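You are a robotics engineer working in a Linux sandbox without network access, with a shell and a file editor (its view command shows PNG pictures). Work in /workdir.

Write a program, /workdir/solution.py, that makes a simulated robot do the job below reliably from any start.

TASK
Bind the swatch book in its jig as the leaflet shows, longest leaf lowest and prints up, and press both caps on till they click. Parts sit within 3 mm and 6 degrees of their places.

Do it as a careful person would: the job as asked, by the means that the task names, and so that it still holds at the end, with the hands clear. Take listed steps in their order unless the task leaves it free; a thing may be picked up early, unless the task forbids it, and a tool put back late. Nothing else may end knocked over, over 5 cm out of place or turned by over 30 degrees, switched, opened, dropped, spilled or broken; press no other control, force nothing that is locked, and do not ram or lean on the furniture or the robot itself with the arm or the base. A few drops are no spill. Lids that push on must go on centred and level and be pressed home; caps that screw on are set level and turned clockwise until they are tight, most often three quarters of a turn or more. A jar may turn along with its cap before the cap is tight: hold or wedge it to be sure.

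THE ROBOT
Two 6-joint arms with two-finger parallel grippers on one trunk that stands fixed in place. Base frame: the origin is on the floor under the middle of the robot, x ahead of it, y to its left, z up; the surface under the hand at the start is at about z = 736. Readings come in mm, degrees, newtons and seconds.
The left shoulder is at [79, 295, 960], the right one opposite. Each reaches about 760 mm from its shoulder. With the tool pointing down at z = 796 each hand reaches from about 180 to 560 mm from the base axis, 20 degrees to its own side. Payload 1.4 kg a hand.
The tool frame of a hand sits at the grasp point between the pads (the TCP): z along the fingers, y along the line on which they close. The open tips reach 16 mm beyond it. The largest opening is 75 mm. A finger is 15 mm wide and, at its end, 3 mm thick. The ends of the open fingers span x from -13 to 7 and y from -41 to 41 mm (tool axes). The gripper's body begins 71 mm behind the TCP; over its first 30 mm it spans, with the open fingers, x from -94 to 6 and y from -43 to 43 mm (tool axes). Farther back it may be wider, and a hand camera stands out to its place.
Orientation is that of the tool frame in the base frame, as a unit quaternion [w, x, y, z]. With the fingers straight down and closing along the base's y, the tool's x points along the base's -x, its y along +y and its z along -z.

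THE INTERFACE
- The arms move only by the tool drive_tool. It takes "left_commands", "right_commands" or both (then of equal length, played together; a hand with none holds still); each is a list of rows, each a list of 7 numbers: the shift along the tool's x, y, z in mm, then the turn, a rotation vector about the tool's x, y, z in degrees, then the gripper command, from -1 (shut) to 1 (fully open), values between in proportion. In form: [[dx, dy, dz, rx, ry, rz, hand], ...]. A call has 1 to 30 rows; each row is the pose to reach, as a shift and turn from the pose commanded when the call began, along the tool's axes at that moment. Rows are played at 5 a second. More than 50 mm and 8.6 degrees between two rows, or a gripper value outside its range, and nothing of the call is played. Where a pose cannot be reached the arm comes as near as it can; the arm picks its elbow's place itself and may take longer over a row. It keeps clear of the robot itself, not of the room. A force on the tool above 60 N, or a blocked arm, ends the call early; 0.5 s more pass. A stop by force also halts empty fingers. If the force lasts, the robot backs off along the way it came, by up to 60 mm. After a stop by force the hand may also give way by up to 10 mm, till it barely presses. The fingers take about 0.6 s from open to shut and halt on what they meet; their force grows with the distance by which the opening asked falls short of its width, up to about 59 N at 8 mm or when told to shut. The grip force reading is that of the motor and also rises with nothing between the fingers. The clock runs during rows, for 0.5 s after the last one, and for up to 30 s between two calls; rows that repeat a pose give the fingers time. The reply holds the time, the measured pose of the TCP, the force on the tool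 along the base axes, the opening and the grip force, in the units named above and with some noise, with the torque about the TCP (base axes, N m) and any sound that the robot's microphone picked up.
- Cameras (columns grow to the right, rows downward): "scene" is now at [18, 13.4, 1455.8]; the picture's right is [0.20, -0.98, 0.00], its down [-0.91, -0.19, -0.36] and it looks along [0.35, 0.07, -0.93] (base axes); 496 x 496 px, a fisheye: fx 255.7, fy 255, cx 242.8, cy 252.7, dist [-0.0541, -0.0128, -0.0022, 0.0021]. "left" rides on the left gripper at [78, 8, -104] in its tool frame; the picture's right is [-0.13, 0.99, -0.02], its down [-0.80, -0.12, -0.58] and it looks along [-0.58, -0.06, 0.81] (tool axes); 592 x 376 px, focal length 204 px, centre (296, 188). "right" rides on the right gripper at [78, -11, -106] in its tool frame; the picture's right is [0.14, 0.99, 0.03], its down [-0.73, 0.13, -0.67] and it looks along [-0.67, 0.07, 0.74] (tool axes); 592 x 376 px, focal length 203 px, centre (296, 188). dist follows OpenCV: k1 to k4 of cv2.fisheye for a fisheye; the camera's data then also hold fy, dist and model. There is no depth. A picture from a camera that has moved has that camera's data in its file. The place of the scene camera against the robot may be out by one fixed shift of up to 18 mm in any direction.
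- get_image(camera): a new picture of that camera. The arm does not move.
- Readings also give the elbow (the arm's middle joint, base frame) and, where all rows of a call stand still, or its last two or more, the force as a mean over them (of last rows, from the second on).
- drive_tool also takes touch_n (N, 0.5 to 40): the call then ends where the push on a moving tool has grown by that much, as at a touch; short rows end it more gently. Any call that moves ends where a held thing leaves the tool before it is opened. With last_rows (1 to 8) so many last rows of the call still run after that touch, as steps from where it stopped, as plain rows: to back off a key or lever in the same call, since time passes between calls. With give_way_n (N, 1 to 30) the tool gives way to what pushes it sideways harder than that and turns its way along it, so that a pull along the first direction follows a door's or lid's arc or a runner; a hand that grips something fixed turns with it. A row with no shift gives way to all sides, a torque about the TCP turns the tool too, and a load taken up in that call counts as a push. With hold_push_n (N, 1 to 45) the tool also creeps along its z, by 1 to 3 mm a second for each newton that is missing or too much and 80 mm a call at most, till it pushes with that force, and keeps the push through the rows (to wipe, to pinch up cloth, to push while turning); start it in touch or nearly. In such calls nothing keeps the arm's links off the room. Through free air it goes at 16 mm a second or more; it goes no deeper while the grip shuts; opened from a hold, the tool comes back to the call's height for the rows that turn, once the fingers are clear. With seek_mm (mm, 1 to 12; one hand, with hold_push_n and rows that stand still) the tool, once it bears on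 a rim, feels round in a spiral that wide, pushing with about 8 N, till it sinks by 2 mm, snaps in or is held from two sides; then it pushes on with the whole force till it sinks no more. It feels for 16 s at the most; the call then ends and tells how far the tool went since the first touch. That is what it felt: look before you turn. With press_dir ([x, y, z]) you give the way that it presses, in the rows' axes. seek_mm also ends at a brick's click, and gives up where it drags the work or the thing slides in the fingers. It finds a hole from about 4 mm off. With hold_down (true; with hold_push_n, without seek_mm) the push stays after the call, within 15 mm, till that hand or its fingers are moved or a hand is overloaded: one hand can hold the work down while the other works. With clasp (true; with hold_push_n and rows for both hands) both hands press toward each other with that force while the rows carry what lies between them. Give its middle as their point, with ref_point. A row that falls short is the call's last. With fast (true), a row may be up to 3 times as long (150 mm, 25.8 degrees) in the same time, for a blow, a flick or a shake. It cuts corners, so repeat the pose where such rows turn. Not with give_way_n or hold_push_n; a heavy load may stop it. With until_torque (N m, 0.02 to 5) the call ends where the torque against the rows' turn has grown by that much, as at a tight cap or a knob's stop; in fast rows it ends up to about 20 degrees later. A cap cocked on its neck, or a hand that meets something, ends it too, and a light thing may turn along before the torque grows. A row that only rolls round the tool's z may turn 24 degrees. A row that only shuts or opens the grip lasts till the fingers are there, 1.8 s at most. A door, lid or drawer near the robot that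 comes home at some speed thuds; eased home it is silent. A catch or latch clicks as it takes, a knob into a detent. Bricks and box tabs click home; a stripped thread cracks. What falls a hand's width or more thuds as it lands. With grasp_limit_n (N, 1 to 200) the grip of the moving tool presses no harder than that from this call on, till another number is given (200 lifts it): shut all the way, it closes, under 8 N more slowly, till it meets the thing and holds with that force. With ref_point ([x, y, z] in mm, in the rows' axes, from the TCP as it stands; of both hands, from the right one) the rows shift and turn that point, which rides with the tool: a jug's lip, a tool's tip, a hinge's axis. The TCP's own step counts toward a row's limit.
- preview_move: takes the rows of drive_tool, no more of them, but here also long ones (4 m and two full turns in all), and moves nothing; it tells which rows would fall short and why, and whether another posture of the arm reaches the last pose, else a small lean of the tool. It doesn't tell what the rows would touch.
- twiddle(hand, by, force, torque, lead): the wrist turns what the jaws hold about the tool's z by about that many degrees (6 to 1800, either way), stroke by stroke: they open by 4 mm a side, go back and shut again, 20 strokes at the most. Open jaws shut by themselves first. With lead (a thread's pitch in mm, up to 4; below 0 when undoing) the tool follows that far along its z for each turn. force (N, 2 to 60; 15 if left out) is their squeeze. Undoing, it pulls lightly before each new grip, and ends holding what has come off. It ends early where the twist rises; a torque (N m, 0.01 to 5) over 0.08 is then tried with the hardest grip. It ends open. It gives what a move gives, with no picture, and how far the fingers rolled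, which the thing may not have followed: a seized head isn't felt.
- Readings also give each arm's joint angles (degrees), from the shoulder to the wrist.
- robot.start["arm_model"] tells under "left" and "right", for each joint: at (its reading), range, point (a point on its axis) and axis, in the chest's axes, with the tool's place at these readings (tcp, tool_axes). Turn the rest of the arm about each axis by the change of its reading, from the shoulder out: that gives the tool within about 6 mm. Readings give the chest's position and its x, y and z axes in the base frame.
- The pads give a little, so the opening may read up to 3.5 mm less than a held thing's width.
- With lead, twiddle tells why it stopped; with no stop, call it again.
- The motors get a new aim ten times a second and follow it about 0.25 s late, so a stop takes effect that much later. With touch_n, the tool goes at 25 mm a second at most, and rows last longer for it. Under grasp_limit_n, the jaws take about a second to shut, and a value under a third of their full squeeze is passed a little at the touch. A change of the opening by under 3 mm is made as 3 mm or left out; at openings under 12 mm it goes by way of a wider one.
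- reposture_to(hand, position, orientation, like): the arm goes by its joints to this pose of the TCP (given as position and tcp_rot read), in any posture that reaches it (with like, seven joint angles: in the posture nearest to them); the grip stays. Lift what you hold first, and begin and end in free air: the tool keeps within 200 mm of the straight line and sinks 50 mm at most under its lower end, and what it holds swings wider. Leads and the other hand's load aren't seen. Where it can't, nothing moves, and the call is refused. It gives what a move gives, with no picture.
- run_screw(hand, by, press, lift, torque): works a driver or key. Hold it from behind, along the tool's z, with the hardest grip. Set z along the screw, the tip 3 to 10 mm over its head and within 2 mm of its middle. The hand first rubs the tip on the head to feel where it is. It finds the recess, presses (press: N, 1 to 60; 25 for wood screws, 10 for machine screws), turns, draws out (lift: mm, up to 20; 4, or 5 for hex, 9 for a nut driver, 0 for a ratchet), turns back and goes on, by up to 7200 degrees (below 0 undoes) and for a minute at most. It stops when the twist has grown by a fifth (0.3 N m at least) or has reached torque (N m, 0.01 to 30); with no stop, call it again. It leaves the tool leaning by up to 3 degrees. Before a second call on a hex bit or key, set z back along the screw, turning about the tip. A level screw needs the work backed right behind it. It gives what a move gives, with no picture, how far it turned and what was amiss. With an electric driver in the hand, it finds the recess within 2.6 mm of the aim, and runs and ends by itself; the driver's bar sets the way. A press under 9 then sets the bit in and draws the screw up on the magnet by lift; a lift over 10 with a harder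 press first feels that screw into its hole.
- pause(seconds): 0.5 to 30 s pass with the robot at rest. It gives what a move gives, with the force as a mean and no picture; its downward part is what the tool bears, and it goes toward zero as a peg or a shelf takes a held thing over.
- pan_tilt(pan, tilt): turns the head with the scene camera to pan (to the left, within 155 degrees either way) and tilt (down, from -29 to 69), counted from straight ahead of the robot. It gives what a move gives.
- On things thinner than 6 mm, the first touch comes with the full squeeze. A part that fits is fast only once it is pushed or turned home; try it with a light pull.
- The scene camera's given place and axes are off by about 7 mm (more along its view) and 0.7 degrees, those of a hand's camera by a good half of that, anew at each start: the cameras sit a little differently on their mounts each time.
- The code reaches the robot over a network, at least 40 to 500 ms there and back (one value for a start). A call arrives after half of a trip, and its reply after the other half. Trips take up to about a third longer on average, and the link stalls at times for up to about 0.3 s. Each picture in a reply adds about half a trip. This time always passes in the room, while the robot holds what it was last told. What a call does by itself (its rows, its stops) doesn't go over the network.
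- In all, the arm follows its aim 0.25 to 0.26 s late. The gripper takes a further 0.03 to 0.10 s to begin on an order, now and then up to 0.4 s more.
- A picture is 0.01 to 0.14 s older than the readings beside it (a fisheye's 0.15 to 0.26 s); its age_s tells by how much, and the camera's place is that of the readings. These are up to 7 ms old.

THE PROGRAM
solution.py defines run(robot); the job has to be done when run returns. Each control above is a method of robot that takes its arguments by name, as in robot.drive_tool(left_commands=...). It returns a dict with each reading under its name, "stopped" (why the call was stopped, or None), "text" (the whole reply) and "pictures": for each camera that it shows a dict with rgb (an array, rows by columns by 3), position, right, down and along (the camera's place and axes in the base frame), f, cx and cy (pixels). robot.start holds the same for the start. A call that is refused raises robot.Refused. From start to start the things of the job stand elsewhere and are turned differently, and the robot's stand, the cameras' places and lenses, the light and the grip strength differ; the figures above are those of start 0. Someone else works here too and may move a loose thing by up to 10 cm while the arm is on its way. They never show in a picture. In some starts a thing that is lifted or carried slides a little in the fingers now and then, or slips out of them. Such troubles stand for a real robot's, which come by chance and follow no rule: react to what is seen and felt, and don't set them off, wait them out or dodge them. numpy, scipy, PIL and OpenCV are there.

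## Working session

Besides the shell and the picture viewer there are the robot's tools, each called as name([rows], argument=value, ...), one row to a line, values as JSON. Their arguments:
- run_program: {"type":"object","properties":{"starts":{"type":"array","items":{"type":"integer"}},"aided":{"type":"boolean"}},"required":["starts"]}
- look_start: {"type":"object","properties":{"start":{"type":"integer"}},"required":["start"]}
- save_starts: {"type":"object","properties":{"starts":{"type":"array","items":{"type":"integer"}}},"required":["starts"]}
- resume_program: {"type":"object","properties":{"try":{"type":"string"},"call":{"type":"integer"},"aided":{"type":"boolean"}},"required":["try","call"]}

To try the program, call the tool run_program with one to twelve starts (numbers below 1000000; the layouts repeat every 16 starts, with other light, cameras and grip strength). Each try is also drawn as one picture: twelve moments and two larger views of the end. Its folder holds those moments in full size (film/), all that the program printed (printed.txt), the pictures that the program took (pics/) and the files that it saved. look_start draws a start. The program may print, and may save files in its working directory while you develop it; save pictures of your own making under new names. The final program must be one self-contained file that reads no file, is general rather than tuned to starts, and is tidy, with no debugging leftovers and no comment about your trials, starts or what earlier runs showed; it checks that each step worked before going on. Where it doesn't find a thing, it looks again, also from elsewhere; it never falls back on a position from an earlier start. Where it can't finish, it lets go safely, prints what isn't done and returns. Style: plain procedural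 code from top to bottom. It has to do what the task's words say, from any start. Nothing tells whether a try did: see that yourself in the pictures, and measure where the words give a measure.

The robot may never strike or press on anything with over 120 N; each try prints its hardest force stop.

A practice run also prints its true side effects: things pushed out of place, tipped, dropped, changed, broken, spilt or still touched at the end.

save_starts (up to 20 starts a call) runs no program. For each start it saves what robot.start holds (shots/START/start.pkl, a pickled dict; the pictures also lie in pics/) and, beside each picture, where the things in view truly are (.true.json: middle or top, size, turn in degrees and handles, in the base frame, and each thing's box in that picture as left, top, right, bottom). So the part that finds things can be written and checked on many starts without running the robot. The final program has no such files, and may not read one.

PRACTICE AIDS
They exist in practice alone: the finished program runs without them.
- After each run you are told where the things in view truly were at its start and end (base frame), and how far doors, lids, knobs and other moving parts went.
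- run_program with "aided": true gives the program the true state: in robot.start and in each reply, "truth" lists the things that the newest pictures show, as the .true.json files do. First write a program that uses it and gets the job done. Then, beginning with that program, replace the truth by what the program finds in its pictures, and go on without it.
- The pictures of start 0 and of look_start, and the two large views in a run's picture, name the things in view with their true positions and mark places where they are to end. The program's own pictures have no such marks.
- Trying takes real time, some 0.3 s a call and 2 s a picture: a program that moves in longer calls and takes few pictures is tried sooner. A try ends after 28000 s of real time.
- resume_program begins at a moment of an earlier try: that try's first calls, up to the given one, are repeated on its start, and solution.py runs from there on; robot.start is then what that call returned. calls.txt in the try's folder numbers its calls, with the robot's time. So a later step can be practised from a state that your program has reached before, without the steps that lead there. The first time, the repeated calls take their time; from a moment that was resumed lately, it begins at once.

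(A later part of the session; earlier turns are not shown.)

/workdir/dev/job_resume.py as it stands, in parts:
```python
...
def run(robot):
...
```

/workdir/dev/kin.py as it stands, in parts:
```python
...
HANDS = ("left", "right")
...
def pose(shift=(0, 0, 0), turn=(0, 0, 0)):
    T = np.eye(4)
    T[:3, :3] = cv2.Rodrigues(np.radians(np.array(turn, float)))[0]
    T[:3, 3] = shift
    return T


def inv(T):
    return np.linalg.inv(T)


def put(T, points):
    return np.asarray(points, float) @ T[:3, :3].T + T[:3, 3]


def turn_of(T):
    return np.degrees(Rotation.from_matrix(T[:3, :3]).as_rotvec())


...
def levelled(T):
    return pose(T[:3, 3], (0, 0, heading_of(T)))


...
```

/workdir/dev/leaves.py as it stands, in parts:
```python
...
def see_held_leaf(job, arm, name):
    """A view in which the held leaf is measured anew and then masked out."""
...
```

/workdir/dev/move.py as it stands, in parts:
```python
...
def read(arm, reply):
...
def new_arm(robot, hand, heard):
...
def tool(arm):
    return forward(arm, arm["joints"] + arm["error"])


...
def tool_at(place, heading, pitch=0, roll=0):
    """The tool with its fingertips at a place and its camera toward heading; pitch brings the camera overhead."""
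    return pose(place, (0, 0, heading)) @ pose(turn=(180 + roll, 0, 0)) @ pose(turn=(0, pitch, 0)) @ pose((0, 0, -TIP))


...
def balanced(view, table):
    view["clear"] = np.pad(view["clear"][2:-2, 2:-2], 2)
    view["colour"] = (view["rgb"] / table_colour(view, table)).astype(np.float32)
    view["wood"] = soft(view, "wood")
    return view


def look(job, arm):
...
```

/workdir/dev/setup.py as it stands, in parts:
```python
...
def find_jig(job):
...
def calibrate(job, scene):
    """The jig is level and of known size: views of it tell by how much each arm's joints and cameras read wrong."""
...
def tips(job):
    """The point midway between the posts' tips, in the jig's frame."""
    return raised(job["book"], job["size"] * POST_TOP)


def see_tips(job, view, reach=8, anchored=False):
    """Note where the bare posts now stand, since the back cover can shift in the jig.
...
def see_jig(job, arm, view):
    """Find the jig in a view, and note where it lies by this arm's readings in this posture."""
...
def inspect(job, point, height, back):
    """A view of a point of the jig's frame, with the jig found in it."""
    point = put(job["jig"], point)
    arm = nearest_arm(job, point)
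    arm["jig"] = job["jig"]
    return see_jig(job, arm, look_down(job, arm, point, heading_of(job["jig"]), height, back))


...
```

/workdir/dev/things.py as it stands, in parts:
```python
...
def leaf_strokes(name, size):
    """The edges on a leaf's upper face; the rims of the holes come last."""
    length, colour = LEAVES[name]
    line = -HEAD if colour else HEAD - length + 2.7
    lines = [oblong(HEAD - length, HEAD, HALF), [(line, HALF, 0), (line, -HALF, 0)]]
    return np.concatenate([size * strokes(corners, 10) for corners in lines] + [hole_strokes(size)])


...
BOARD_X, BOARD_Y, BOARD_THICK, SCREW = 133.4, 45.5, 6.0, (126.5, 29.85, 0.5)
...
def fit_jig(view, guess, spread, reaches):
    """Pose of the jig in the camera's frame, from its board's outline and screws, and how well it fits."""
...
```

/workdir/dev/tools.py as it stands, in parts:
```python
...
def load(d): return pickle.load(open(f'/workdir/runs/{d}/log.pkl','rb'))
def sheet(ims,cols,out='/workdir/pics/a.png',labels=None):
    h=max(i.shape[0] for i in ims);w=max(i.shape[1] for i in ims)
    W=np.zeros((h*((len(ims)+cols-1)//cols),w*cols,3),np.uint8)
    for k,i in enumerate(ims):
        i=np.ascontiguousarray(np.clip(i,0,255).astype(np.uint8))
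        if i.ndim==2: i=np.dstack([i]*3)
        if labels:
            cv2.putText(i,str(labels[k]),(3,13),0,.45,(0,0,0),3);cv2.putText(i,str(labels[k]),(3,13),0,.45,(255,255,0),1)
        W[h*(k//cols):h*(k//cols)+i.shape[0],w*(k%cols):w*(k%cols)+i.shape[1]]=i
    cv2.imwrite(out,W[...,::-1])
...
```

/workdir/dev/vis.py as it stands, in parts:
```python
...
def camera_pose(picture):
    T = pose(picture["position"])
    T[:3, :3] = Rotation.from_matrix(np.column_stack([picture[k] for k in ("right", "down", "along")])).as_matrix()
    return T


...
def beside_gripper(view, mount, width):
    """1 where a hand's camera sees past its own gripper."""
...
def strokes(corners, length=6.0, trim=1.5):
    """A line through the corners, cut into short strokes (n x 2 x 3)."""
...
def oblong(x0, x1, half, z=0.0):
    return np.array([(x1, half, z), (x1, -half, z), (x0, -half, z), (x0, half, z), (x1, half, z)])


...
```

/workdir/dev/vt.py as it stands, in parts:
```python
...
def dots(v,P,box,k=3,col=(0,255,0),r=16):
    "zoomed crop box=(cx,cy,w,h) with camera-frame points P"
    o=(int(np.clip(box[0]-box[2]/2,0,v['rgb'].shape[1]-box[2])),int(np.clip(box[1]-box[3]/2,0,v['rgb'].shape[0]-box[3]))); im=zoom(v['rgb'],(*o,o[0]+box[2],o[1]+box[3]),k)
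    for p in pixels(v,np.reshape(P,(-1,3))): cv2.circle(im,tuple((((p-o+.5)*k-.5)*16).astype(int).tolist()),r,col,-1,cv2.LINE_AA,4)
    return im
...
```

run_program(starts=[3017,3018,3019,3020,3021,3022,3023,3024,3025,3026,3027,3028])

```text
start 3017: the program ran to its end; ended at 1455 s after 1059 calls; force stops 0; side effects: none; picture: runs/066_start3017/film.png
truly, at the start (base frame, mm): floral swatch leaf middle [360.0, 281.0, 754.0], turned -57.0 degrees; striped swatch leaf middle [311.0, -235.0, 751.0], turned 85.0 degrees; spotted swatch leaf middle [430.0, 328.0, 754.0], turned -57.0 degrees; zigzag swatch leaf middle [290.0, 235.0, 754.0], turned -57.0 degrees; title cover middle [400.0, -227.0, 751.0], turned 83.0 degrees; post cap middle [373.0, -375.0, 738.0], turned -60.0 degrees; post cap middle [324.0, -109.0, 738.0], turned 158.0 degrees; short leaf rest middle [360.0, -219.0, 740.0], turned -103.0 degrees; back cover middle [402.0, 30.0, 754.0], turned -85.0 degrees; long leaf rest middle [360.0, 281.0, 741.0], turned -57.0 degrees; leaflet middle [694.0, 113.0, 855.0], turned -76.0 degrees
truly, at the end (base frame, mm): floral swatch leaf middle [402.0, 32.0, 744.0], turned -85.0 degrees; striped swatch leaf middle [400.0, 49.0, 748.0], turned -86.0 degrees; spotted swatch leaf middle [398.0, 67.0, 752.0], turned -85.0 degrees; zigzag swatch leaf middle [397.0, 85.0, 756.0], turned -85.0 degrees; title cover middle [396.0, 102.0, 760.0], turned -85.0 degrees; post cap middle [408.0, 128.0, 770.0], turned -120.0 degrees; post cap middle [380.0, 125.0, 770.0], turned -37.0 degrees; long leaf rest middle [360.0, 281.0, 741.0], turned -57.0 degrees; short leaf rest middle [361.0, -228.0, 740.0], turned -102.0 degrees
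cap: the arm fell short
cap: the arm fell short
cap: the arm fell short
cap: the arm fell short
cap: the arm fell short
cap: the arm fell short
cap: the arm fell short
cap: the arm fell short
cap: the arm fell short
cap: the arm fell short
cap: the arm fell short
cap: the arm fell short
The book is bound, and both caps have clicked.

start 3018: the program ran to its end; ended at 1419 s after 662 calls; force stops 0; side effects: none; picture: runs/066_start3018/film.png
truly, at the start (base frame, mm): floral swatch leaf middle [404.0, 260.0, 763.0], turned -105.0 degrees; striped swatch leaf middle [267.0, -261.0, 760.0], turned 75.0 degrees; spotted swatch leaf middle [489.0, 237.0, 763.0], turned -105.0 degrees; zigzag swatch leaf middle [315.0, 298.0, 763.0], turned -115.0 degrees; title cover middle [357.0, -260.0, 760.0], turned 86.0 degrees; post cap middle [446.0, -360.0, 747.0], turned -155.0 degrees; post cap middle [528.0, -385.0, 747.0], turned 172.0 degrees; short leaf rest middle [312.0, -248.0, 749.0], turned -106.0 degrees; back cover middle [386.0, -25.0, 763.0], turned -96.0 degrees; long leaf rest middle [404.0, 260.0, 750.0], turned -105.0 degrees; leaflet middle [683.0, 14.0, 878.0], turned -104.0 degrees
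truly, at the end (base frame, mm): floral swatch leaf middle [386.0, -23.0, 753.0], turned -96.0 degrees; striped swatch leaf middle [388.0, -5.0, 757.0], turned -96.0 degrees; spotted swatch leaf middle [390.0, 12.0, 761.0], turned -96.0 degrees; zigzag swatch leaf middle [391.0, 30.0, 765.0], turned -97.0 degrees; title cover middle [394.0, 48.0, 769.0], turned -96.0 degrees; post cap middle [410.0, 70.0, 778.0], turned 175.0 degrees; post cap middle [382.0, 73.0, 778.0], turned -138.0 degrees; short leaf rest middle [312.0, -250.0, 749.0], turned -105.0 degrees; long leaf rest middle [409.0, 258.0, 750.0], turned -105.0 degrees
The book is bound, and both caps have clicked.

start 3019: the program ran to its end; ended at 1744 s after 801 calls; force stops 0; side effects: none; picture: runs/066_start3019/film.png
truly, at the start (base frame, mm): floral swatch leaf middle [490.0, 263.0, 771.0], turned -67.0 degrees; striped swatch leaf middle [450.0, -300.0, 771.0], turned 111.0 degrees; spotted swatch leaf middle [572.0, 298.0, 771.0], turned -67.0 degrees; zigzag swatch leaf middle [394.0, 239.0, 771.0], turned -80.0 degrees; title cover middle [539.0, -267.0, 771.0], turned -56.0 degrees; post cap middle [351.0, 10.0, 756.0], turned -2.0 degrees; post cap middle [754.0, -247.0, 756.0], turned 69.0 degrees; short leaf rest middle [494.0, -284.0, 759.0], turned -69.0 degrees; long leaf rest middle [490.0, 263.0, 759.0], turned -67.0 degrees
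truly, at the end (base frame, mm): floral swatch leaf middle [484.0, 3.0, 766.0], turned -98.0 degrees; striped swatch leaf middle [486.0, 21.0, 770.0], turned -98.0 degrees; spotted swatch leaf middle [489.0, 39.0, 774.0], turned -98.0 degrees; zigzag swatch leaf middle [491.0, 58.0, 779.0], turned -97.0 degrees; title cover middle [494.0, 76.0, 783.0], turned -97.0 degrees; post cap middle [482.0, 104.0, 793.0], turned -121.0 degrees; post cap middle [511.0, 100.0, 793.0], turned -95.0 degrees; short leaf rest middle [497.0, -281.0, 759.0], turned -69.0 degrees; long leaf rest middle [487.0, 263.0, 759.0], turned -67.0 degrees
The book is bound, and both caps have clicked.

start 3020: the program ran to its end; ended at 1310 s after 554 calls; force stops 0; side effects: none; picture: runs/066_start3020/film.png
truly, at the start (base frame, mm): floral swatch leaf middle [509.0, 392.0, 766.0], turned -72.0 degrees; striped swatch leaf middle [365.0, -257.0, 767.0], turned 87.0 degrees; spotted swatch leaf middle [599.0, 421.0, 766.0], turned -72.0 degrees; zigzag swatch leaf middle [416.0, 365.0, 759.0], turned -72.0 degrees; title cover middle [453.0, -257.0, 767.0], turned 85.0 degrees; post cap middle [464.0, -374.0, 751.0], turned 77.0 degrees; post cap middle [485.0, -107.0, 751.0], turned -79.0 degrees; short leaf rest middle [410.0, -259.0, 755.0], turned -93.0 degrees; long leaf rest middle [521.0, 373.0, 754.0], turned -52.0 degrees
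truly, at the end (base frame, mm): floral swatch leaf middle [481.0, 45.0, 757.0], turned -94.0 degrees; striped swatch leaf middle [483.0, 62.0, 761.0], turned -94.0 degrees; spotted swatch leaf middle [484.0, 80.0, 765.0], turned -94.0 degrees; zigzag swatch leaf middle [485.0, 98.0, 769.0], turned -94.0 degrees; title cover middle [487.0, 115.0, 773.0], turned -94.0 degrees; post cap middle [502.0, 138.0, 783.0], turned -55.0 degrees; post cap middle [474.0, 140.0, 783.0], turned -178.0 degrees; short leaf rest middle [410.0, -259.0, 755.0], turned -93.0 degrees; long leaf rest middle [517.0, 371.0, 754.0], turned -52.0 degrees
The book is bound, and both caps have clicked.

start 3021: the program ran to its end; ended at 1796 s after 728 calls; force stops 0; side effects: none; picture: runs/066_start3021/film.png
truly, at the start (base frame, mm): floral swatch leaf middle [538.0, 334.0, 767.0], turned -68.0 degrees; striped swatch leaf middle [493.0, -352.0, 766.0], turned 100.0 degrees; spotted swatch leaf middle [624.0, 369.0, 767.0], turned -68.0 degrees; zigzag swatch leaf middle [430.0, 289.0, 767.0], turned -49.0 degrees; title cover middle [575.0, -346.0, 766.0], turned 117.0 degrees; post cap middle [578.0, -81.0, 752.0], turned -166.0 degrees; short leaf rest middle [538.0, -362.0, 755.0], turned -63.0 degrees; long leaf rest middle [538.0, 334.0, 755.0], turned -68.0 degrees
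truly, at the end (base frame, mm): floral swatch leaf middle [531.0, 6.0, 758.0], turned -93.0 degrees; striped swatch leaf middle [531.0, 24.0, 761.0], turned -93.0 degrees; spotted swatch leaf middle [532.0, 41.0, 765.0], turned -93.0 degrees; zigzag swatch leaf middle [533.0, 58.0, 769.0], turned -93.0 degrees; title cover middle [534.0, 75.0, 773.0], turned -93.0 degrees; post cap middle [549.0, 98.0, 783.0], turned -112.0 degrees; post cap middle [521.0, 100.0, 783.0], turned -107.0 degrees; short leaf rest middle [532.0, -363.0, 755.0], turned -65.0 degrees; long leaf rest middle [538.0, 334.0, 755.0], turned -68.0 degrees
The book is bound, and both caps have clicked.

start 3022: the program ran to its end; ended at 1290 s after 626 calls; force stops 0; side effects: none; picture: runs/066_start3022/film.png
truly, at the start (base frame, mm): floral swatch leaf middle [455.0, 244.0, 760.0], turned -62.0 degrees; striped swatch leaf middle [386.0, -241.0, 760.0], turned 82.0 degrees; spotted swatch leaf middle [539.0, 289.0, 760.0], turned -62.0 degrees; zigzag swatch leaf middle [371.0, 199.0, 760.0], turned -62.0 degrees; title cover middle [471.0, -255.0, 760.0], turned -99.0 degrees; post cap middle [304.0, -202.0, 744.0], turned 29.0 degrees; post cap middle [412.0, 95.0, 744.0], turned -7.0 degrees; back cover middle [475.0, -11.0, 765.0], turned -93.0 degrees; short leaf rest middle [430.0, -247.0, 747.0], turned -98.0 degrees; long leaf rest middle [455.0, 244.0, 748.0], turned -62.0 degrees
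truly, at the end (base frame, mm): floral swatch leaf middle [475.0, -7.0, 754.0], turned -93.0 degrees; striped swatch leaf middle [476.0, 11.0, 759.0], turned -93.0 degrees; spotted swatch leaf middle [477.0, 30.0, 763.0], turned -93.0 degrees; zigzag swatch leaf middle [478.0, 48.0, 767.0], turned -93.0 degrees; title cover middle [479.0, 67.0, 771.0], turned -93.0 degrees; post cap middle [495.0, 93.0, 782.0], turned 49.0 degrees; post cap middle [465.0, 94.0, 782.0], turned 32.0 degrees; long leaf rest middle [455.0, 244.0, 748.0], turned -62.0 degrees; short leaf rest middle [430.0, -247.0, 747.0], turned -98.0 degrees
striped leaf: not where it was expected
The book is bound, and both caps have clicked.

start 3023: the program ran to its end; ended at 9297 s after 5479 calls; force stops 0; side effects: none; picture: runs/066_start3023/film.png
truly, at the start (base frame, mm): floral swatch leaf middle [529.0, 156.0, 757.0], turned -70.0 degrees; striped swatch leaf middle [421.0, -377.0, 757.0], turned 73.0 degrees; spotted swatch leaf middle [613.0, 187.0, 757.0], turned -70.0 degrees; zigzag swatch leaf middle [444.0, 126.0, 757.0], turned -70.0 degrees; title cover middle [510.0, -408.0, 757.0], turned -108.0 degrees; post cap middle [598.0, -326.0, 741.0], turned -83.0 degrees; post cap middle [389.0, -105.0, 741.0], turned -170.0 degrees; back cover middle [531.0, -108.0, 762.0], turned -93.0 degrees; short leaf rest middle [465.0, -391.0, 744.0], turned -107.0 degrees; long leaf rest middle [529.0, 156.0, 744.0], turned -70.0 degrees
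truly, at the end (base frame, mm): floral swatch leaf middle [492.0, -131.0, 749.0], turned -71.0 degrees; striped swatch leaf middle [486.0, -114.0, 752.0], turned -71.0 degrees; spotted swatch leaf middle [477.0, -97.0, 756.0], turned -73.0 degrees; zigzag swatch leaf middle [539.0, -47.0, 745.0], turned -73.0 degrees; title cover middle [534.0, -36.0, 750.0], turned -77.0 degrees; post cap middle [598.0, -326.0, 741.0], turned -83.0 degrees; post cap middle [527.0, -6.0, 761.0], turned -5.0 degrees; short leaf rest middle [465.0, -391.0, 744.0], turned -107.0 degrees
g leaf: the jig is not where it was expected
zigzag leaf: it did not go over the posts
zigzag leaf: it did not go over the posts
zigzag leaf: it did not go over the posts
zigzag leaf: it did not go over the posts
zigzag leaf: it did not go over the posts
zigzag leaf: it did not go over the posts
zigzag leaf: the arm fell short
zigzag leaf: it did not go over the posts
zigzag leaf: it did not go over the posts
zigzag leaf: the fingers did not get into place
squaring the leaves: the jig is not where it was expected
cap: stopped in row 5 (right hand): the arm was blocked (hand on something outside); the commanded pose is now the measured one
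cap: stopped in row 5 (right hand): the arm was blocked (hand on something outside); the commanded pose is now the measured one
cap: stopped in row 5 (right hand): the arm was blocked (hand on something outside); the commanded pose is now the measured one
cap: stopped in row 5 (left hand): the arm was blocked (hand on something outside); the commanded pose is now the measured one
cap: stopped in row 5 (left hand): the arm was blocked (hand on something outside); the commanded pose is now the measured one
cap: stopped in row 5 (right hand): the arm was blocked (hand on something outside); the commanded pose is now the measured one
cap: stopped in row 5 (left hand): the arm was blocked (hand on something outside); the commanded pose is now the measured one
cap: stopped in row 5 (left hand): the arm was blocked (hand on something outside); the commanded pose is now the measured one
cap: stopped in row 5 (right hand): the arm was blocked (hand on something outside); the commanded pose is now the measured one
cap: stopped in row 5 (right hand): the arm was blocked (hand on something outside); the commanded pose is now the measured one
cap: stopped in row 5 (left hand): the arm was blocked (hand on something outside); the commanded pose is now the measured one
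cap: stopped in row 5 (right hand): the arm was blocked (hand on something outside); the commanded pose is now the measured one
cap: stopped in row 5 (left hand): the arm was blocked (hand on something outside); the commanded pose is now the measured one
cap: stopped in row 5 (right hand): the arm was blocked (hand on something outside); the commanded pose is now the measured one
cap: stopped in row 5 (left hand): the arm was blocked (hand on something outside); the commanded pose is now the measured one
Stopped: a cap could not be pressed on. Not in place: a cap, a cap.

start 3024: the program ran to its end; ended at 1506 s after 1004 calls; force stops 0; side effects: none; picture: runs/066_start3024/film.png
truly, at the start (base frame, mm): floral swatch leaf middle [366.0, 336.0, 757.0], turned -69.0 degrees; striped swatch leaf middle [312.0, -209.0, 758.0], turned 80.0 degrees; spotted swatch leaf middle [452.0, 369.0, 753.0], turned -70.0 degrees; zigzag swatch leaf middle [281.0, 303.0, 741.0], turned -69.0 degrees; title cover middle [419.0, -199.0, 758.0], turned 99.0 degrees; post cap middle [290.0, -21.0, 744.0], turned -54.0 degrees; post cap middle [566.0, -248.0, 744.0], turned 26.0 degrees; back cover middle [381.0, 73.0, 764.0], turned -93.0 degrees; short leaf rest middle [377.0, -206.0, 746.0], turned -83.0 degrees; long leaf rest middle [405.0, 380.0, 745.0], turned -20.0 degrees; leaflet middle [716.0, 136.0, 864.0], turned -108.0 degrees
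truly, at the end (base frame, mm): floral swatch leaf middle [380.0, 76.0, 754.0], turned -93.0 degrees; striped swatch leaf middle [382.0, 95.0, 758.0], turned -93.0 degrees; spotted swatch leaf middle [382.0, 114.0, 762.0], turned -94.0 degrees; zigzag swatch leaf middle [383.0, 133.0, 766.0], turned -93.0 degrees; title cover middle [384.0, 152.0, 771.0], turned -94.0 degrees; long leaf rest middle [407.0, 386.0, 745.0], turned -19.0 degrees; short leaf rest middle [377.0, -206.0, 746.0], turned -83.0 degrees
floral leaf: the arm fell short
spotted leaf: stopped in row 6 (left hand): the held thing left the tool; the commanded pose is now the measured one
The book is bound, and both caps have clicked.

start 3025: the program ran to its end; ended at 1267 s after 573 calls; force stops 0; side effects: none; picture: runs/066_start3025/film.png
truly, at the start (base frame, mm): floral swatch leaf middle [445.0, 367.0, 772.0], turned -82.0 degrees; striped swatch leaf middle [531.0, -214.0, 771.0], turned 94.0 degrees; spotted swatch leaf middle [536.0, 379.0, 772.0], turned -82.0 degrees; zigzag swatch leaf middle [354.0, 354.0, 772.0], turned -82.0 degrees; title cover middle [616.0, -205.0, 771.0], turned 96.0 degrees; post cap middle [529.0, 51.0, 755.0], turned 79.0 degrees; post cap middle [348.0, -33.0, 755.0], turned -95.0 degrees; long leaf rest middle [445.0, 367.0, 759.0], turned -82.0 degrees; short leaf rest middle [574.0, -211.0, 759.0], turned -86.0 degrees
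truly, at the end (base frame, mm): floral swatch leaf middle [465.0, 86.0, 761.0], turned -85.0 degrees; striped swatch leaf middle [464.0, 103.0, 765.0], turned -85.0 degrees; spotted swatch leaf middle [462.0, 120.0, 769.0], turned -85.0 degrees; zigzag swatch leaf middle [460.0, 136.0, 772.0], turned -85.0 degrees; title cover middle [458.0, 153.0, 776.0], turned -85.0 degrees; long leaf rest middle [445.0, 367.0, 759.0], turned -82.0 degrees
striped leaf: not where it was expected
The book is bound, and both caps have clicked.

start 3026: the program ran to its end; ended at 1773 s after 935 calls; force stops 0; side effects: none; picture: runs/066_start3026/film.png
truly, at the start (base frame, mm): floral swatch leaf middle [289.0, 464.0, 757.0], turned -73.0 degrees; striped swatch leaf middle [372.0, -198.0, 759.0], turned 75.0 degrees; spotted swatch leaf middle [375.0, 491.0, 754.0], turned -72.0 degrees; zigzag swatch leaf middle [202.0, 438.0, 750.0], turned -75.0 degrees; title cover middle [465.0, -223.0, 759.0], turned 68.0 degrees; post cap middle [443.0, 72.0, 744.0], turned -15.0 degrees; post cap middle [281.0, 13.0, 744.0], turned 123.0 degrees; short leaf rest middle [417.0, -209.0, 747.0], turned -105.0 degrees; long leaf rest middle [346.0, 455.0, 746.0], turned -108.0 degrees; back cover middle [371.0, 124.0, 760.0], turned -83.0 degrees
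truly, at the end (base frame, mm): floral swatch leaf middle [369.0, 126.0, 750.0], turned -84.0 degrees; striped swatch leaf middle [368.0, 143.0, 754.0], turned -84.0 degrees; spotted swatch leaf middle [365.0, 161.0, 758.0], turned -84.0 degrees; zigzag swatch leaf middle [363.0, 179.0, 762.0], turned -84.0 degrees; title cover middle [361.0, 196.0, 766.0], turned -84.0 degrees; long leaf rest middle [348.0, 453.0, 746.0], turned -108.0 degrees; short leaf rest middle [417.0, -209.0, 747.0], turned -105.0 degrees
zigzag leaf: stopped in row 21 (left hand): the held thing left the tool; the commanded pose is now the measured one
The book is bound, and both caps have clicked.

start 3027: the program ran to its end; ended at 1421 s after 885 calls; force stops 0; side effects: none; picture: runs/066_start3027/film.png
truly, at the start (base frame, mm): floral swatch leaf middle [348.0, 452.0, 769.0], turned -90.0 degrees; striped swatch leaf middle [431.0, -168.0, 766.0], turned 96.0 degrees; spotted swatch leaf middle [441.0, 451.0, 769.0], turned -90.0 degrees; zigzag swatch leaf middle [255.0, 456.0, 769.0], turned -112.0 degrees; title cover middle [507.0, -180.0, 766.0], turned 77.0 degrees; post cap middle [336.0, -68.0, 752.0], turned -131.0 degrees; post cap middle [501.0, -87.0, 752.0], turned 106.0 degrees; back cover middle [415.0, 135.0, 768.0], turned -83.0 degrees; long leaf rest middle [348.0, 452.0, 756.0], turned -90.0 degrees; short leaf rest middle [466.0, -172.0, 755.0], turned -103.0 degrees
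truly, at the end (base frame, mm): floral swatch leaf middle [414.0, 138.0, 758.0], turned -83.0 degrees; striped swatch leaf middle [412.0, 154.0, 762.0], turned -83.0 degrees; spotted swatch leaf middle [409.0, 171.0, 766.0], turned -84.0 degrees; zigzag swatch leaf middle [408.0, 187.0, 770.0], turned -84.0 degrees; title cover middle [406.0, 204.0, 774.0], turned -84.0 degrees; long leaf rest middle [351.0, 449.0, 756.0], turned -90.0 degrees
The book is bound, and both caps have clicked.

start 3028: the program ran to its end; ended at 1403 s after 611 calls; force stops 0; side effects: none; picture: runs/066_start3028/film.png
truly, at the start (base frame, mm): floral swatch leaf middle [495.0, 236.0, 767.0], turned -95.0 degrees; striped swatch leaf middle [393.0, -297.0, 768.0], turned 93.0 degrees; spotted swatch leaf middle [590.0, 228.0, 767.0], turned -95.0 degrees; zigzag swatch leaf middle [394.0, 226.0, 767.0], turned -91.0 degrees; title cover middle [482.0, -295.0, 768.0], turned -87.0 degrees; post cap middle [417.0, -444.0, 752.0], turned 65.0 degrees; post cap middle [551.0, -132.0, 752.0], turned -157.0 degrees; short leaf rest middle [439.0, -295.0, 755.0], turned -87.0 degrees; long leaf rest middle [495.0, 236.0, 755.0], turned -95.0 degrees
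truly, at the end (base frame, mm): floral swatch leaf middle [488.0, -5.0, 762.0], turned -91.0 degrees; striped swatch leaf middle [489.0, 12.0, 766.0], turned -91.0 degrees; spotted swatch leaf middle [490.0, 30.0, 769.0], turned -90.0 degrees; zigzag swatch leaf middle [490.0, 49.0, 773.0], turned -91.0 degrees; title cover middle [491.0, 66.0, 777.0], turned -90.0 degrees; post cap middle [477.0, 92.0, 787.0], turned -96.0 degrees; post cap middle [506.0, 92.0, 785.0], turned -104.0 degrees; short leaf rest middle [439.0, -295.0, 755.0], turned -87.0 degrees; long leaf rest middle [498.0, 236.0, 755.0], turned -95.0 degrees
cap: stopped in row 5 (left hand): the arm was blocked (hand on something outside); the commanded pose is now the measured one
The book is bound, and both caps have clicked.
```

View /workdir/runs/066_start3023/film.png

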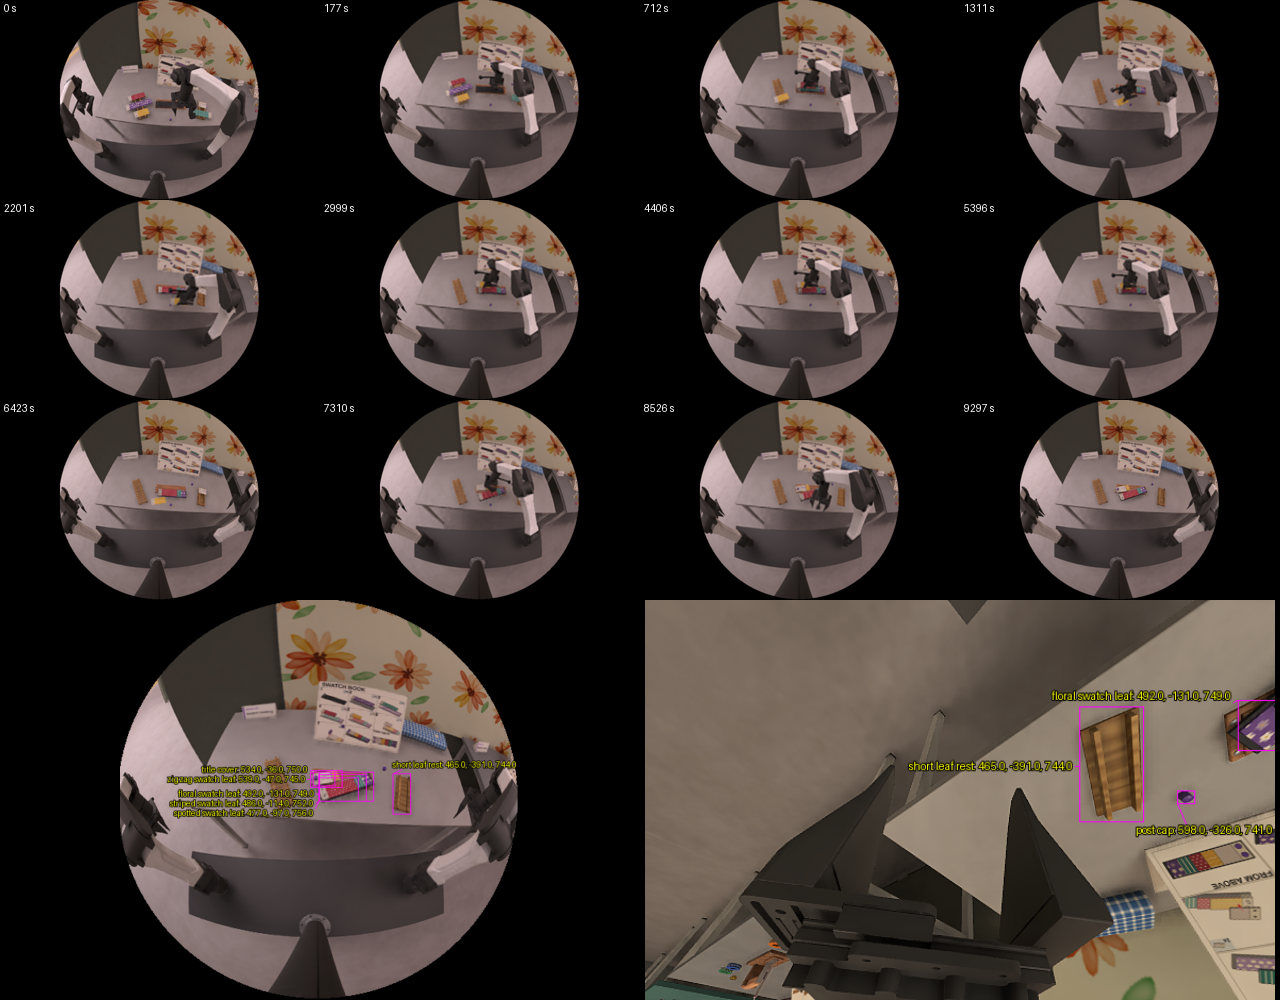

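```bash
cd /workdir && cp solution.py dev/final_066.py; head -20 runs/066_start3023/printed.txt | cut -c1-140; ls runs/066_start3023/pics | wc -l; ls runs/066_start3023/pics | head -8; ls runs/066_start3023/pics | tail -3; head -5 runs/066_start3023/calls.txt; cat runs/066_start3023/pics/$(ls runs/066_start3023/pics | grep json | sed -n 10p)
```

```text
zigzag leaf: it did not go over the posts
zigzag leaf: the arm fell short
zigzag leaf: it did not go over the posts
zigzag leaf: it did not go over the posts
zigzag leaf: it did not go over the posts
zigzag leaf: the jig is not where it was expected
zigzag leaf: it did not go over the posts
zigzag leaf: it did not go over the posts
zigzag leaf: it did not go over the posts
zigzag leaf: it did not go over the posts
zigzag leaf: it did not go over the posts
zigzag leaf: it did not go over the posts
zigzag leaf: the arm fell short
zigzag leaf: it did not go over the posts
zigzag leaf: it did not go over the posts
zigzag leaf: the fingers did not get into place
squaring the leaves: the jig is not where it was expected
cap: stopped in row 5 (right hand): the arm was blocked (hand on something outside); the commanded pose is now the measured one
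cap: stopped in row 5 (right hand): the arm was blocked (hand on something outside); the commanded pose is now the measured one
cap: stopped in row 5 (right hand): the arm was blocked (hand on something outside); the commanded pose is now the measured one
2638
000_left.json
000_left.png
000_right.json
000_right.png
000_scene.json
000_scene.png
009_scene.json
009_scene.png
983_right.png
993_right.json
993_right.png
1 1.2 s pan_tilt
2 6.9 s drive_tool
3 7.8 s drive_tool
4 14.5 s drive_tool
5 16.0 s drive_tool
{"position": [372.5, -12.5, 956.1], "right": [0.1978, 0.9449, -0.2612], "down": [0.544, 0.1159, 0.8311], "along": [0.8155, -0.3064, -0.4911], "f": 196.5, "cx": 296.0, "cy": 188.0, "age_s": 0.025}
```

```bash
cd /workdir && cat > dev/pics.py <<'P'
# pics.py RUN from to [step] [z] : sheet of the saved pictures by call number
import sys,os,re,cv2,numpy as np
d=f'/workdir/runs/{sys.argv[1]}/'; a,b=int(sys.argv[2]),int(sys.argv[3]); st=int(sys.argv[4]) if len(sys.argv)>4 else 1; z=len(sys.argv)>5
t={int(l.split()[0]):l.split()[1] for l in open(d+'calls.txt') if l[0].isdigit()}
fs=sorted((int(f.split('_')[0]),f) for f in os.listdir(d+'pics') if f.endswith('png')); fs=[f for f in fs if a<=f[0]<=b][::st][:12]
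ims=[]
for n,f in fs:
    im=cv2.imread(d+'pics/'+f); h,w=im.shape[:2]
    im=cv2.resize(im[0:210,w//2-140:w//2+140] if z and w>500 else im[0:315,w//2-210:w//2+210] if w>500 else im[90:330,90:410],(420,315),interpolation=cv2.INTER_CUBIC)
    cv2.putText(im,f'{n} {t.get(n)}s {f[-9:-4]}',(3,14),0,0.5,(0,255,255),1); ims.append(im)
while len(ims)%3: ims.append(0*ims[0])
cv2.imwrite('/workdir/pics/a.png',np.vstack([np.hstack(ims[i:i+3]) for i in range(0,len(ims),3)])); print([n for n,f in fs])
P
grep get_image runs/066_start3023/calls.txt | awk '$2>520 && $2<1330 {printf "%s:%d ", $1,$2}'; ls runs/066_start3023/pics | grep scene.png | sort -n | head -20 | tr '\n' ' '
```

```text
223:520 227:527 232:543 235:558 239:573 244:589 247:594 250:598 253:603 256:606 259:610 262:616 275:667 278:675 281:679 284:683 287:689 289:696 292:700 297:706 300:710 303:715 305:717 310:723 314:731 319:747 322:762 326:776 330:789 333:793 336:797 339:802 342:806 345:812 357:854 360:860 363:865 366:868 369:872 372:878 375:890 378:894 387:906 391:911 393:915 396:920 399:924 405:932 408:935 416:947 419:950 424:956 427:961 429:964 432:969 435:973 442:983 447:989 455:1001 464:1013 469:1020 471:1023 473:1026 476:1030 479:1035 488:1047 497:1060 499:1063 502:1068 505:1073 511:1080 520:1093 531:1109 536:1115 539:1119 548:1132 556:1143 560:1148 570:1163 573:1168 576:1173 585:1185 589:1190 593:1197 595:1199 598:1204 601:1209 608:1218 611:1221 616:1229 619:1234 622:1239 628:1247 633:1253 643:1268 646:1271 649:1276 659:1305 662:1311 665:1315 671:1323 674:1326 676:1329 000_scene.png 009_scene.png 107_scene.png 116_scene.png 223_scene.png 273_scene.png 281_scene.png 365_scene.png 372_scene.png 2448_scene.png 2655_scene.png 2845_scene.png 3046_scene.png 3245_scene.png 3516_scene.png 4099_scene.png 4270_scene.png 4386_scene.png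 4642_scene.png 4996_scene.png 
```

```bash
cd /workdir && ls runs/066_start3023/pics | grep png | sort -n | awk -F_ '$1>280 && $1<620' | sed 's/.png//; s/_right/r/; s/_left/l/; s/_scene/S/' | tr '\n' ' '; python3 dev/pics.py 066_start3023 355 470 2
```

```text
281S 286l 289l 292l 295l 299l 302l 305l 319r 323r 326r 329r 332r 334r 337r 342r 345r 349r 351r 356r 360r 365S 368l 372S 376l 379l 382l 385l 388l 391l 404r 407r 411r 414r 417r 420r 423r 426r 435r 440r 442r 445r 448r 454r 457r 465r 468r 474r 477r 479r 482r 485r 492r 497r 505r 515r 520r 522r 524r 527r 530r 539r 548r 551r 554r 557r 563r 572r 583r 588r 591r 601r 609r 613r [356, 365, 372, 379, 385, 391, 407, 414, 420, 426, 440, 445]
```

```bash
cd /workdir && python3 dev/pics.py 066_start3023 430 485 1; cp pics/a.png pics/b.png;  python3 dev/pics.py 066_start3023 329 360 1
```

```text
[435, 440, 442, 445, 448, 454, 457, 465, 468, 474, 477, 479]
[329, 332, 334, 337, 342, 345, 349, 351, 356, 360]
```

View /workdir/pics/b.png

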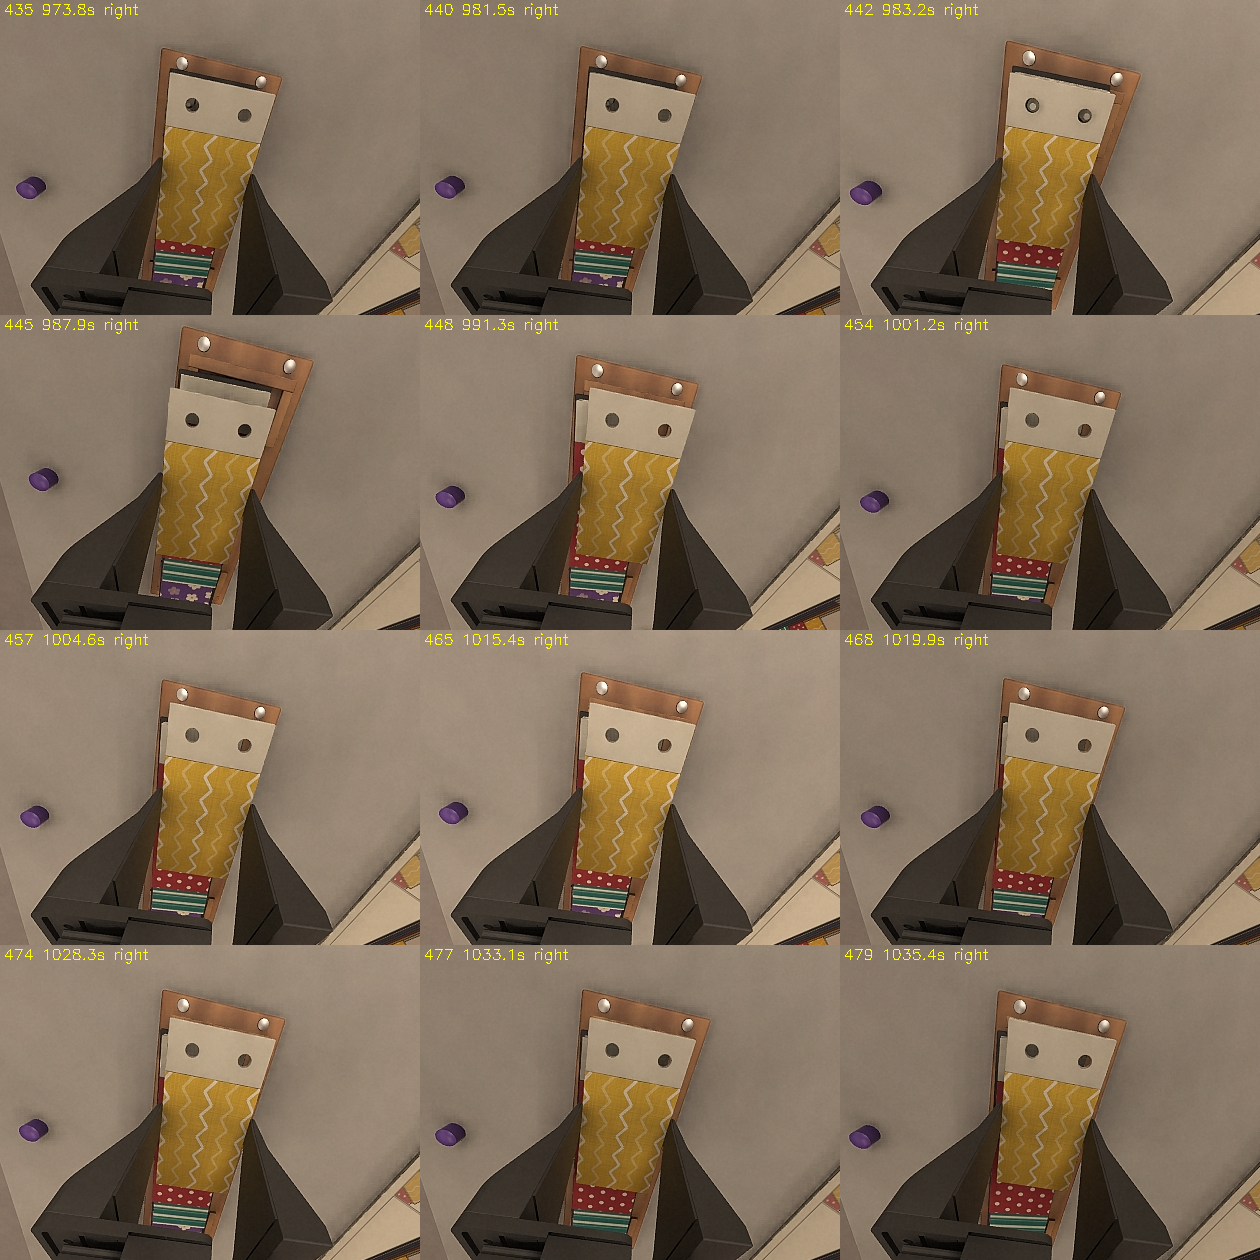

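View /workdir/pics/a.png

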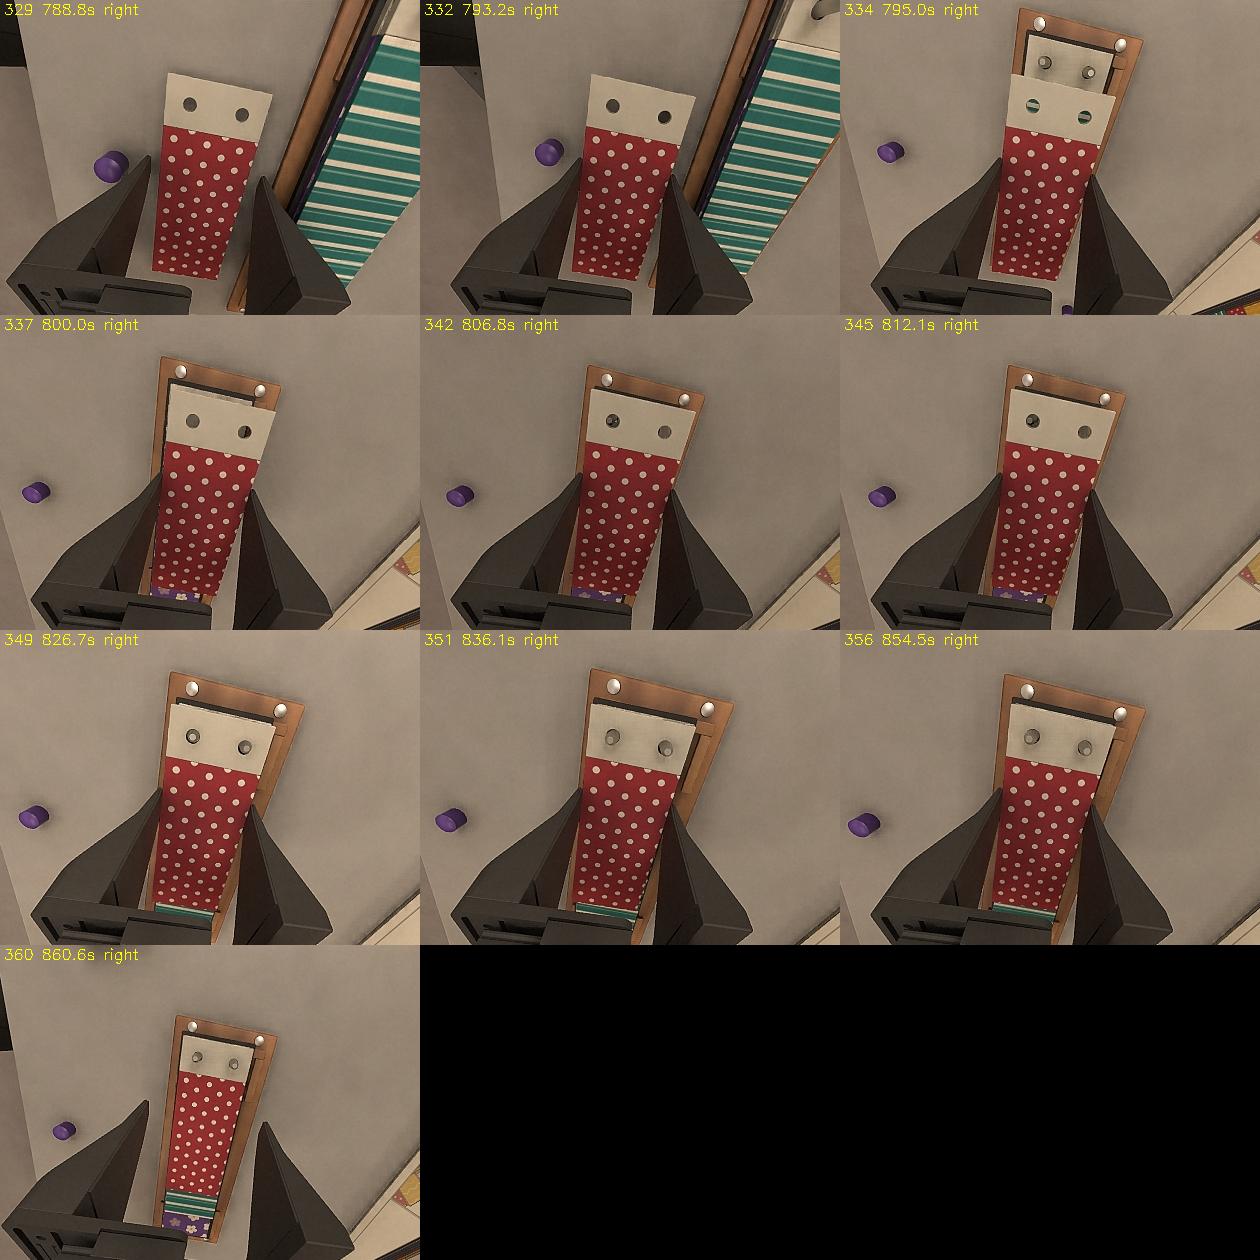

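```bash
cd /workdir/dev && cat vt.py | head -40; cat > raw.py <<'P'
# views from the saved pictures of a run without a log
from vt import *
import json,os
def raw(run,n,table=733,mount=None,width=75):
    d=f'/workdir/runs/{run}/pics/'; f=[f for f in os.listdir(d) if f.endswith('png') and int(f.split('_')[0])==n][0]
    v=json.load(open(d+f[:-3]+'json')); v['rgb']=cv2.imread(d+f)[...,::-1].copy(); v['pose']=camera_pose(v)
    v['clear']=np.ones(v['rgb'].shape[:2],np.float32) if mount is None else beside_gripper(v,mount,width)
    return balanced(v,table)
P
ls ../runs/066_start3023/pics | grep png | sort -n | head -16 | tr '\n' ' '; ls ../shots | tr '\n' ' '
```

```text
from kin import *
from tools import *
exec(open('/workdir/dev/vis.py').read())
exec(open('/workdir/dev/things.py').read())
from vis0 import draw,RUNS,scale_of,table_of
MO=pickle.load(open('/workdir/dev/mounts.pkl','rb'))
def mkview(d,e):
    v=dict(e['pic']); h=e['cam']
    if h=='scene': v['pose']=camera_pose(v); v['clear']=np.ones(v['rgb'].shape[:2],np.float32)
    else: v['pose']=e['read'][h]@MO[d,h]; v['clear']=beside_gripper(v,MO[d,h],e['r'][h+'_grip_width'])
    v['clear'][[0,1,-2,-1]]=0; v['clear'][:,[0,1,-2,-1]]=0
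    v['colour']=(v['rgb']/table_colour(v,740)).astype(np.float32); return v
exec(open('/workdir/dev/move.py').read())
def mkv(e):
    v=dict(e); v['rgb']=cv2.imdecode(e['rgb'],1)
    v['clear']=beside_gripper(v,e['mount'],e['width']) if 'mount' in e else np.ones(v['rgb'].shape[:2],np.float32); return balanced(v,e['table'])
def dots(v,P,box,k=3,col=(0,255,0),r=16):
    "zoomed crop box=(cx,cy,w,h) with camera-frame points P"
    o=(int(np.clip(box[0]-box[2]/2,0,v['rgb'].shape[1]-box[2])),int(np.clip(box[1]-box[3]/2,0,v['rgb'].shape[0]-box[3]))); im=zoom(v['rgb'],(*o,o[0]+box[2],o[1]+box[3]),k)
    for p in pixels(v,np.reshape(P,(-1,3))): cv2.circle(im,tuple((((p-o+.5)*k-.5)*16).astype(int).tolist()),r,col,-1,cv2.LINE_AA,4)
    return im
ER=pickle.load(open('/workdir/dev/errors.pkl','rb'))
def mkcal(d,e,D):
    v=mkview(d,e); h=e['cam']; a=D['arms'][h]; v['pose']=pose(-ER[d][:3])@forward(a,joints_for(a,e['read'][h])[0]+ER[d,h])@MO[d,h]; return v
000_left.png 000_right.png 000_scene.png 009_scene.png 015_right.png 018_right.png 024_right.png 027_right.png 037_left.png 043_left.png 049_left.png 055_left.png 065_right.png 067_right.png 070_right.png 074_right.png 0 1 10 1000 1005 11 12 13 14 15 16 18 2 27 3 31 32 34 4 43 5 500002 6 7 8 9 
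```

save_starts(starts=[3023])

```text
shots/3023: start.pkl, pics/000_scene.true.json, pics/000_right.true.json, pics/000_left.true.json
```

```bash
cd /workdir/dev && cat > raw.py <<'P'
# views from the saved pictures of a run without a log
from vt import *
import json,os
for _f in 'setup','hand','leaves','caps': exec(open(f'/workdir/dev/{_f}.py').read())
np.set_printoptions(precision=2,suppress=True,linewidth=170)
def say(*a): print(*a)
def six(D): return np.r_[D[:3,3],turn_of(D)].round(1)
class Fake:
    def __init__(s,run):
        s.d=f'/workdir/runs/{run}/pics/'; s.start=pickle.load(open(f'/workdir/shots/{run.split("start")[1]}/start.pkl','rb')); s.n=0
        s.fs=dict(sorted((int(f.split('_')[0]),f) for f in os.listdir(s.d) if f.endswith('png')))
    def pan_tilt(s,**k): pass
    def get_image(s,camera):
        s.n=min(n for n in s.fs if n>s.n); f=s.fs[s.n]; assert camera in f,(f,camera)
        v=json.load(open(s.d+f[:-3]+'json')); v['rgb']=cv2.imread(s.d+f)[...,::-1].copy(); return dict(pictures={camera:v},text='')
def park(job,arm): pass
def look_down(job,arm,*a,**k): arm['width']=75; return look(job,arm)
def rebuild(run):
    r=Fake(run); job={"robot": r, "table": 740.0, "head_error": np.eye(4), "leaflet": None, "widths": [], "heard": [],"tried": [], "searched": [], "leaves": 0, "bare": [0, 1], "tumble": 0}
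    job["arms"]=[new_arm(r,h,job["heard"]) for h in HANDS]; calibrate(job,find_jig(job)); return job
P
cat > /tmp/e.py <<'P'
from raw import *
job=rebuild('066_start3023'); r=job['robot']; arm=job['arms'][1]
job['size']=1.071; job['book']=pose((105,0,4)); job['home']=[105,0,0]; job['leaves']=3
r.n=359; v=inspect(job,(0,0,0),0,0); print(six(inv(job['jig'])@arm['jig'])); see_tips(job,v,12)
arm['width']=57; arm['held']=inv(tool_at((-40,0,-4),0,5)); arm['jig']=job['jig']; ims=[];lab=[]
for n in 423,426,435,440,442,445,448:
    r.n=n-1; v=see_held_leaf(job,arm,'zigzag leaf'); g=inv(v['pose'])@levelled(arm['jig']); print(n,'held',six(inv(arm['held'])),[fit_jig(v,g,s,re)[1] for s,re in (((3, 3, 1, 0.5, 0.5, 0.7), (8, 4)), ((8, 8, 2.5, 1, 1, 2), (16, 10, 6, 3)))])
    see_jig(job,arm,v); print('   jig',six(inv(job['jig'])@arm['jig']),'leaf at',six(inv(arm['jig']@tips(job))@tool(arm)@arm['held']))
    P=np.r_[put(v['jig'],np.r_[strokes(oblong(-BOARD_X,BOARD_X,BOARD_Y),10)[:,0],oblong(-SCREW[0],*SCREW)]),put(v['leaf'][1],leaf_strokes('zigzag leaf',1.071)[::2,0])]
    ims.append(dots(v,P,(296,158,420,316),1)); lab.append(n)
sheet(ims[1:],3,labels=lab[1:])
P
PYTHONPATH=$PYTHONPATH:. python3 /tmp/e.py
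```

```text
Traceback (most recent call last):
  File "/tmp/e.py", line 2, in <module>
    job=rebuild('066_start3023'); r=job['robot']; arm=job['arms'][1]
  File "/workdir/dev/raw.py", line 20, in rebuild
    job["arms"]=[new_arm(r,h,job["heard"]) for h in HANDS]; calibrate(job,find_jig(job)); return job
                                                                          ~~~~~~~~^^^^^
  File "<string>", line 7, in find_jig
  File "<string>", line 333, in survey
  File "<string>", line 303, in park
  File "<string>", line 270, in travel
  File "<string>", line 140, in follow
  File "<string>", line 122, in play
AttributeError: 'Fake' object has no attribute 'drive_tool'
```

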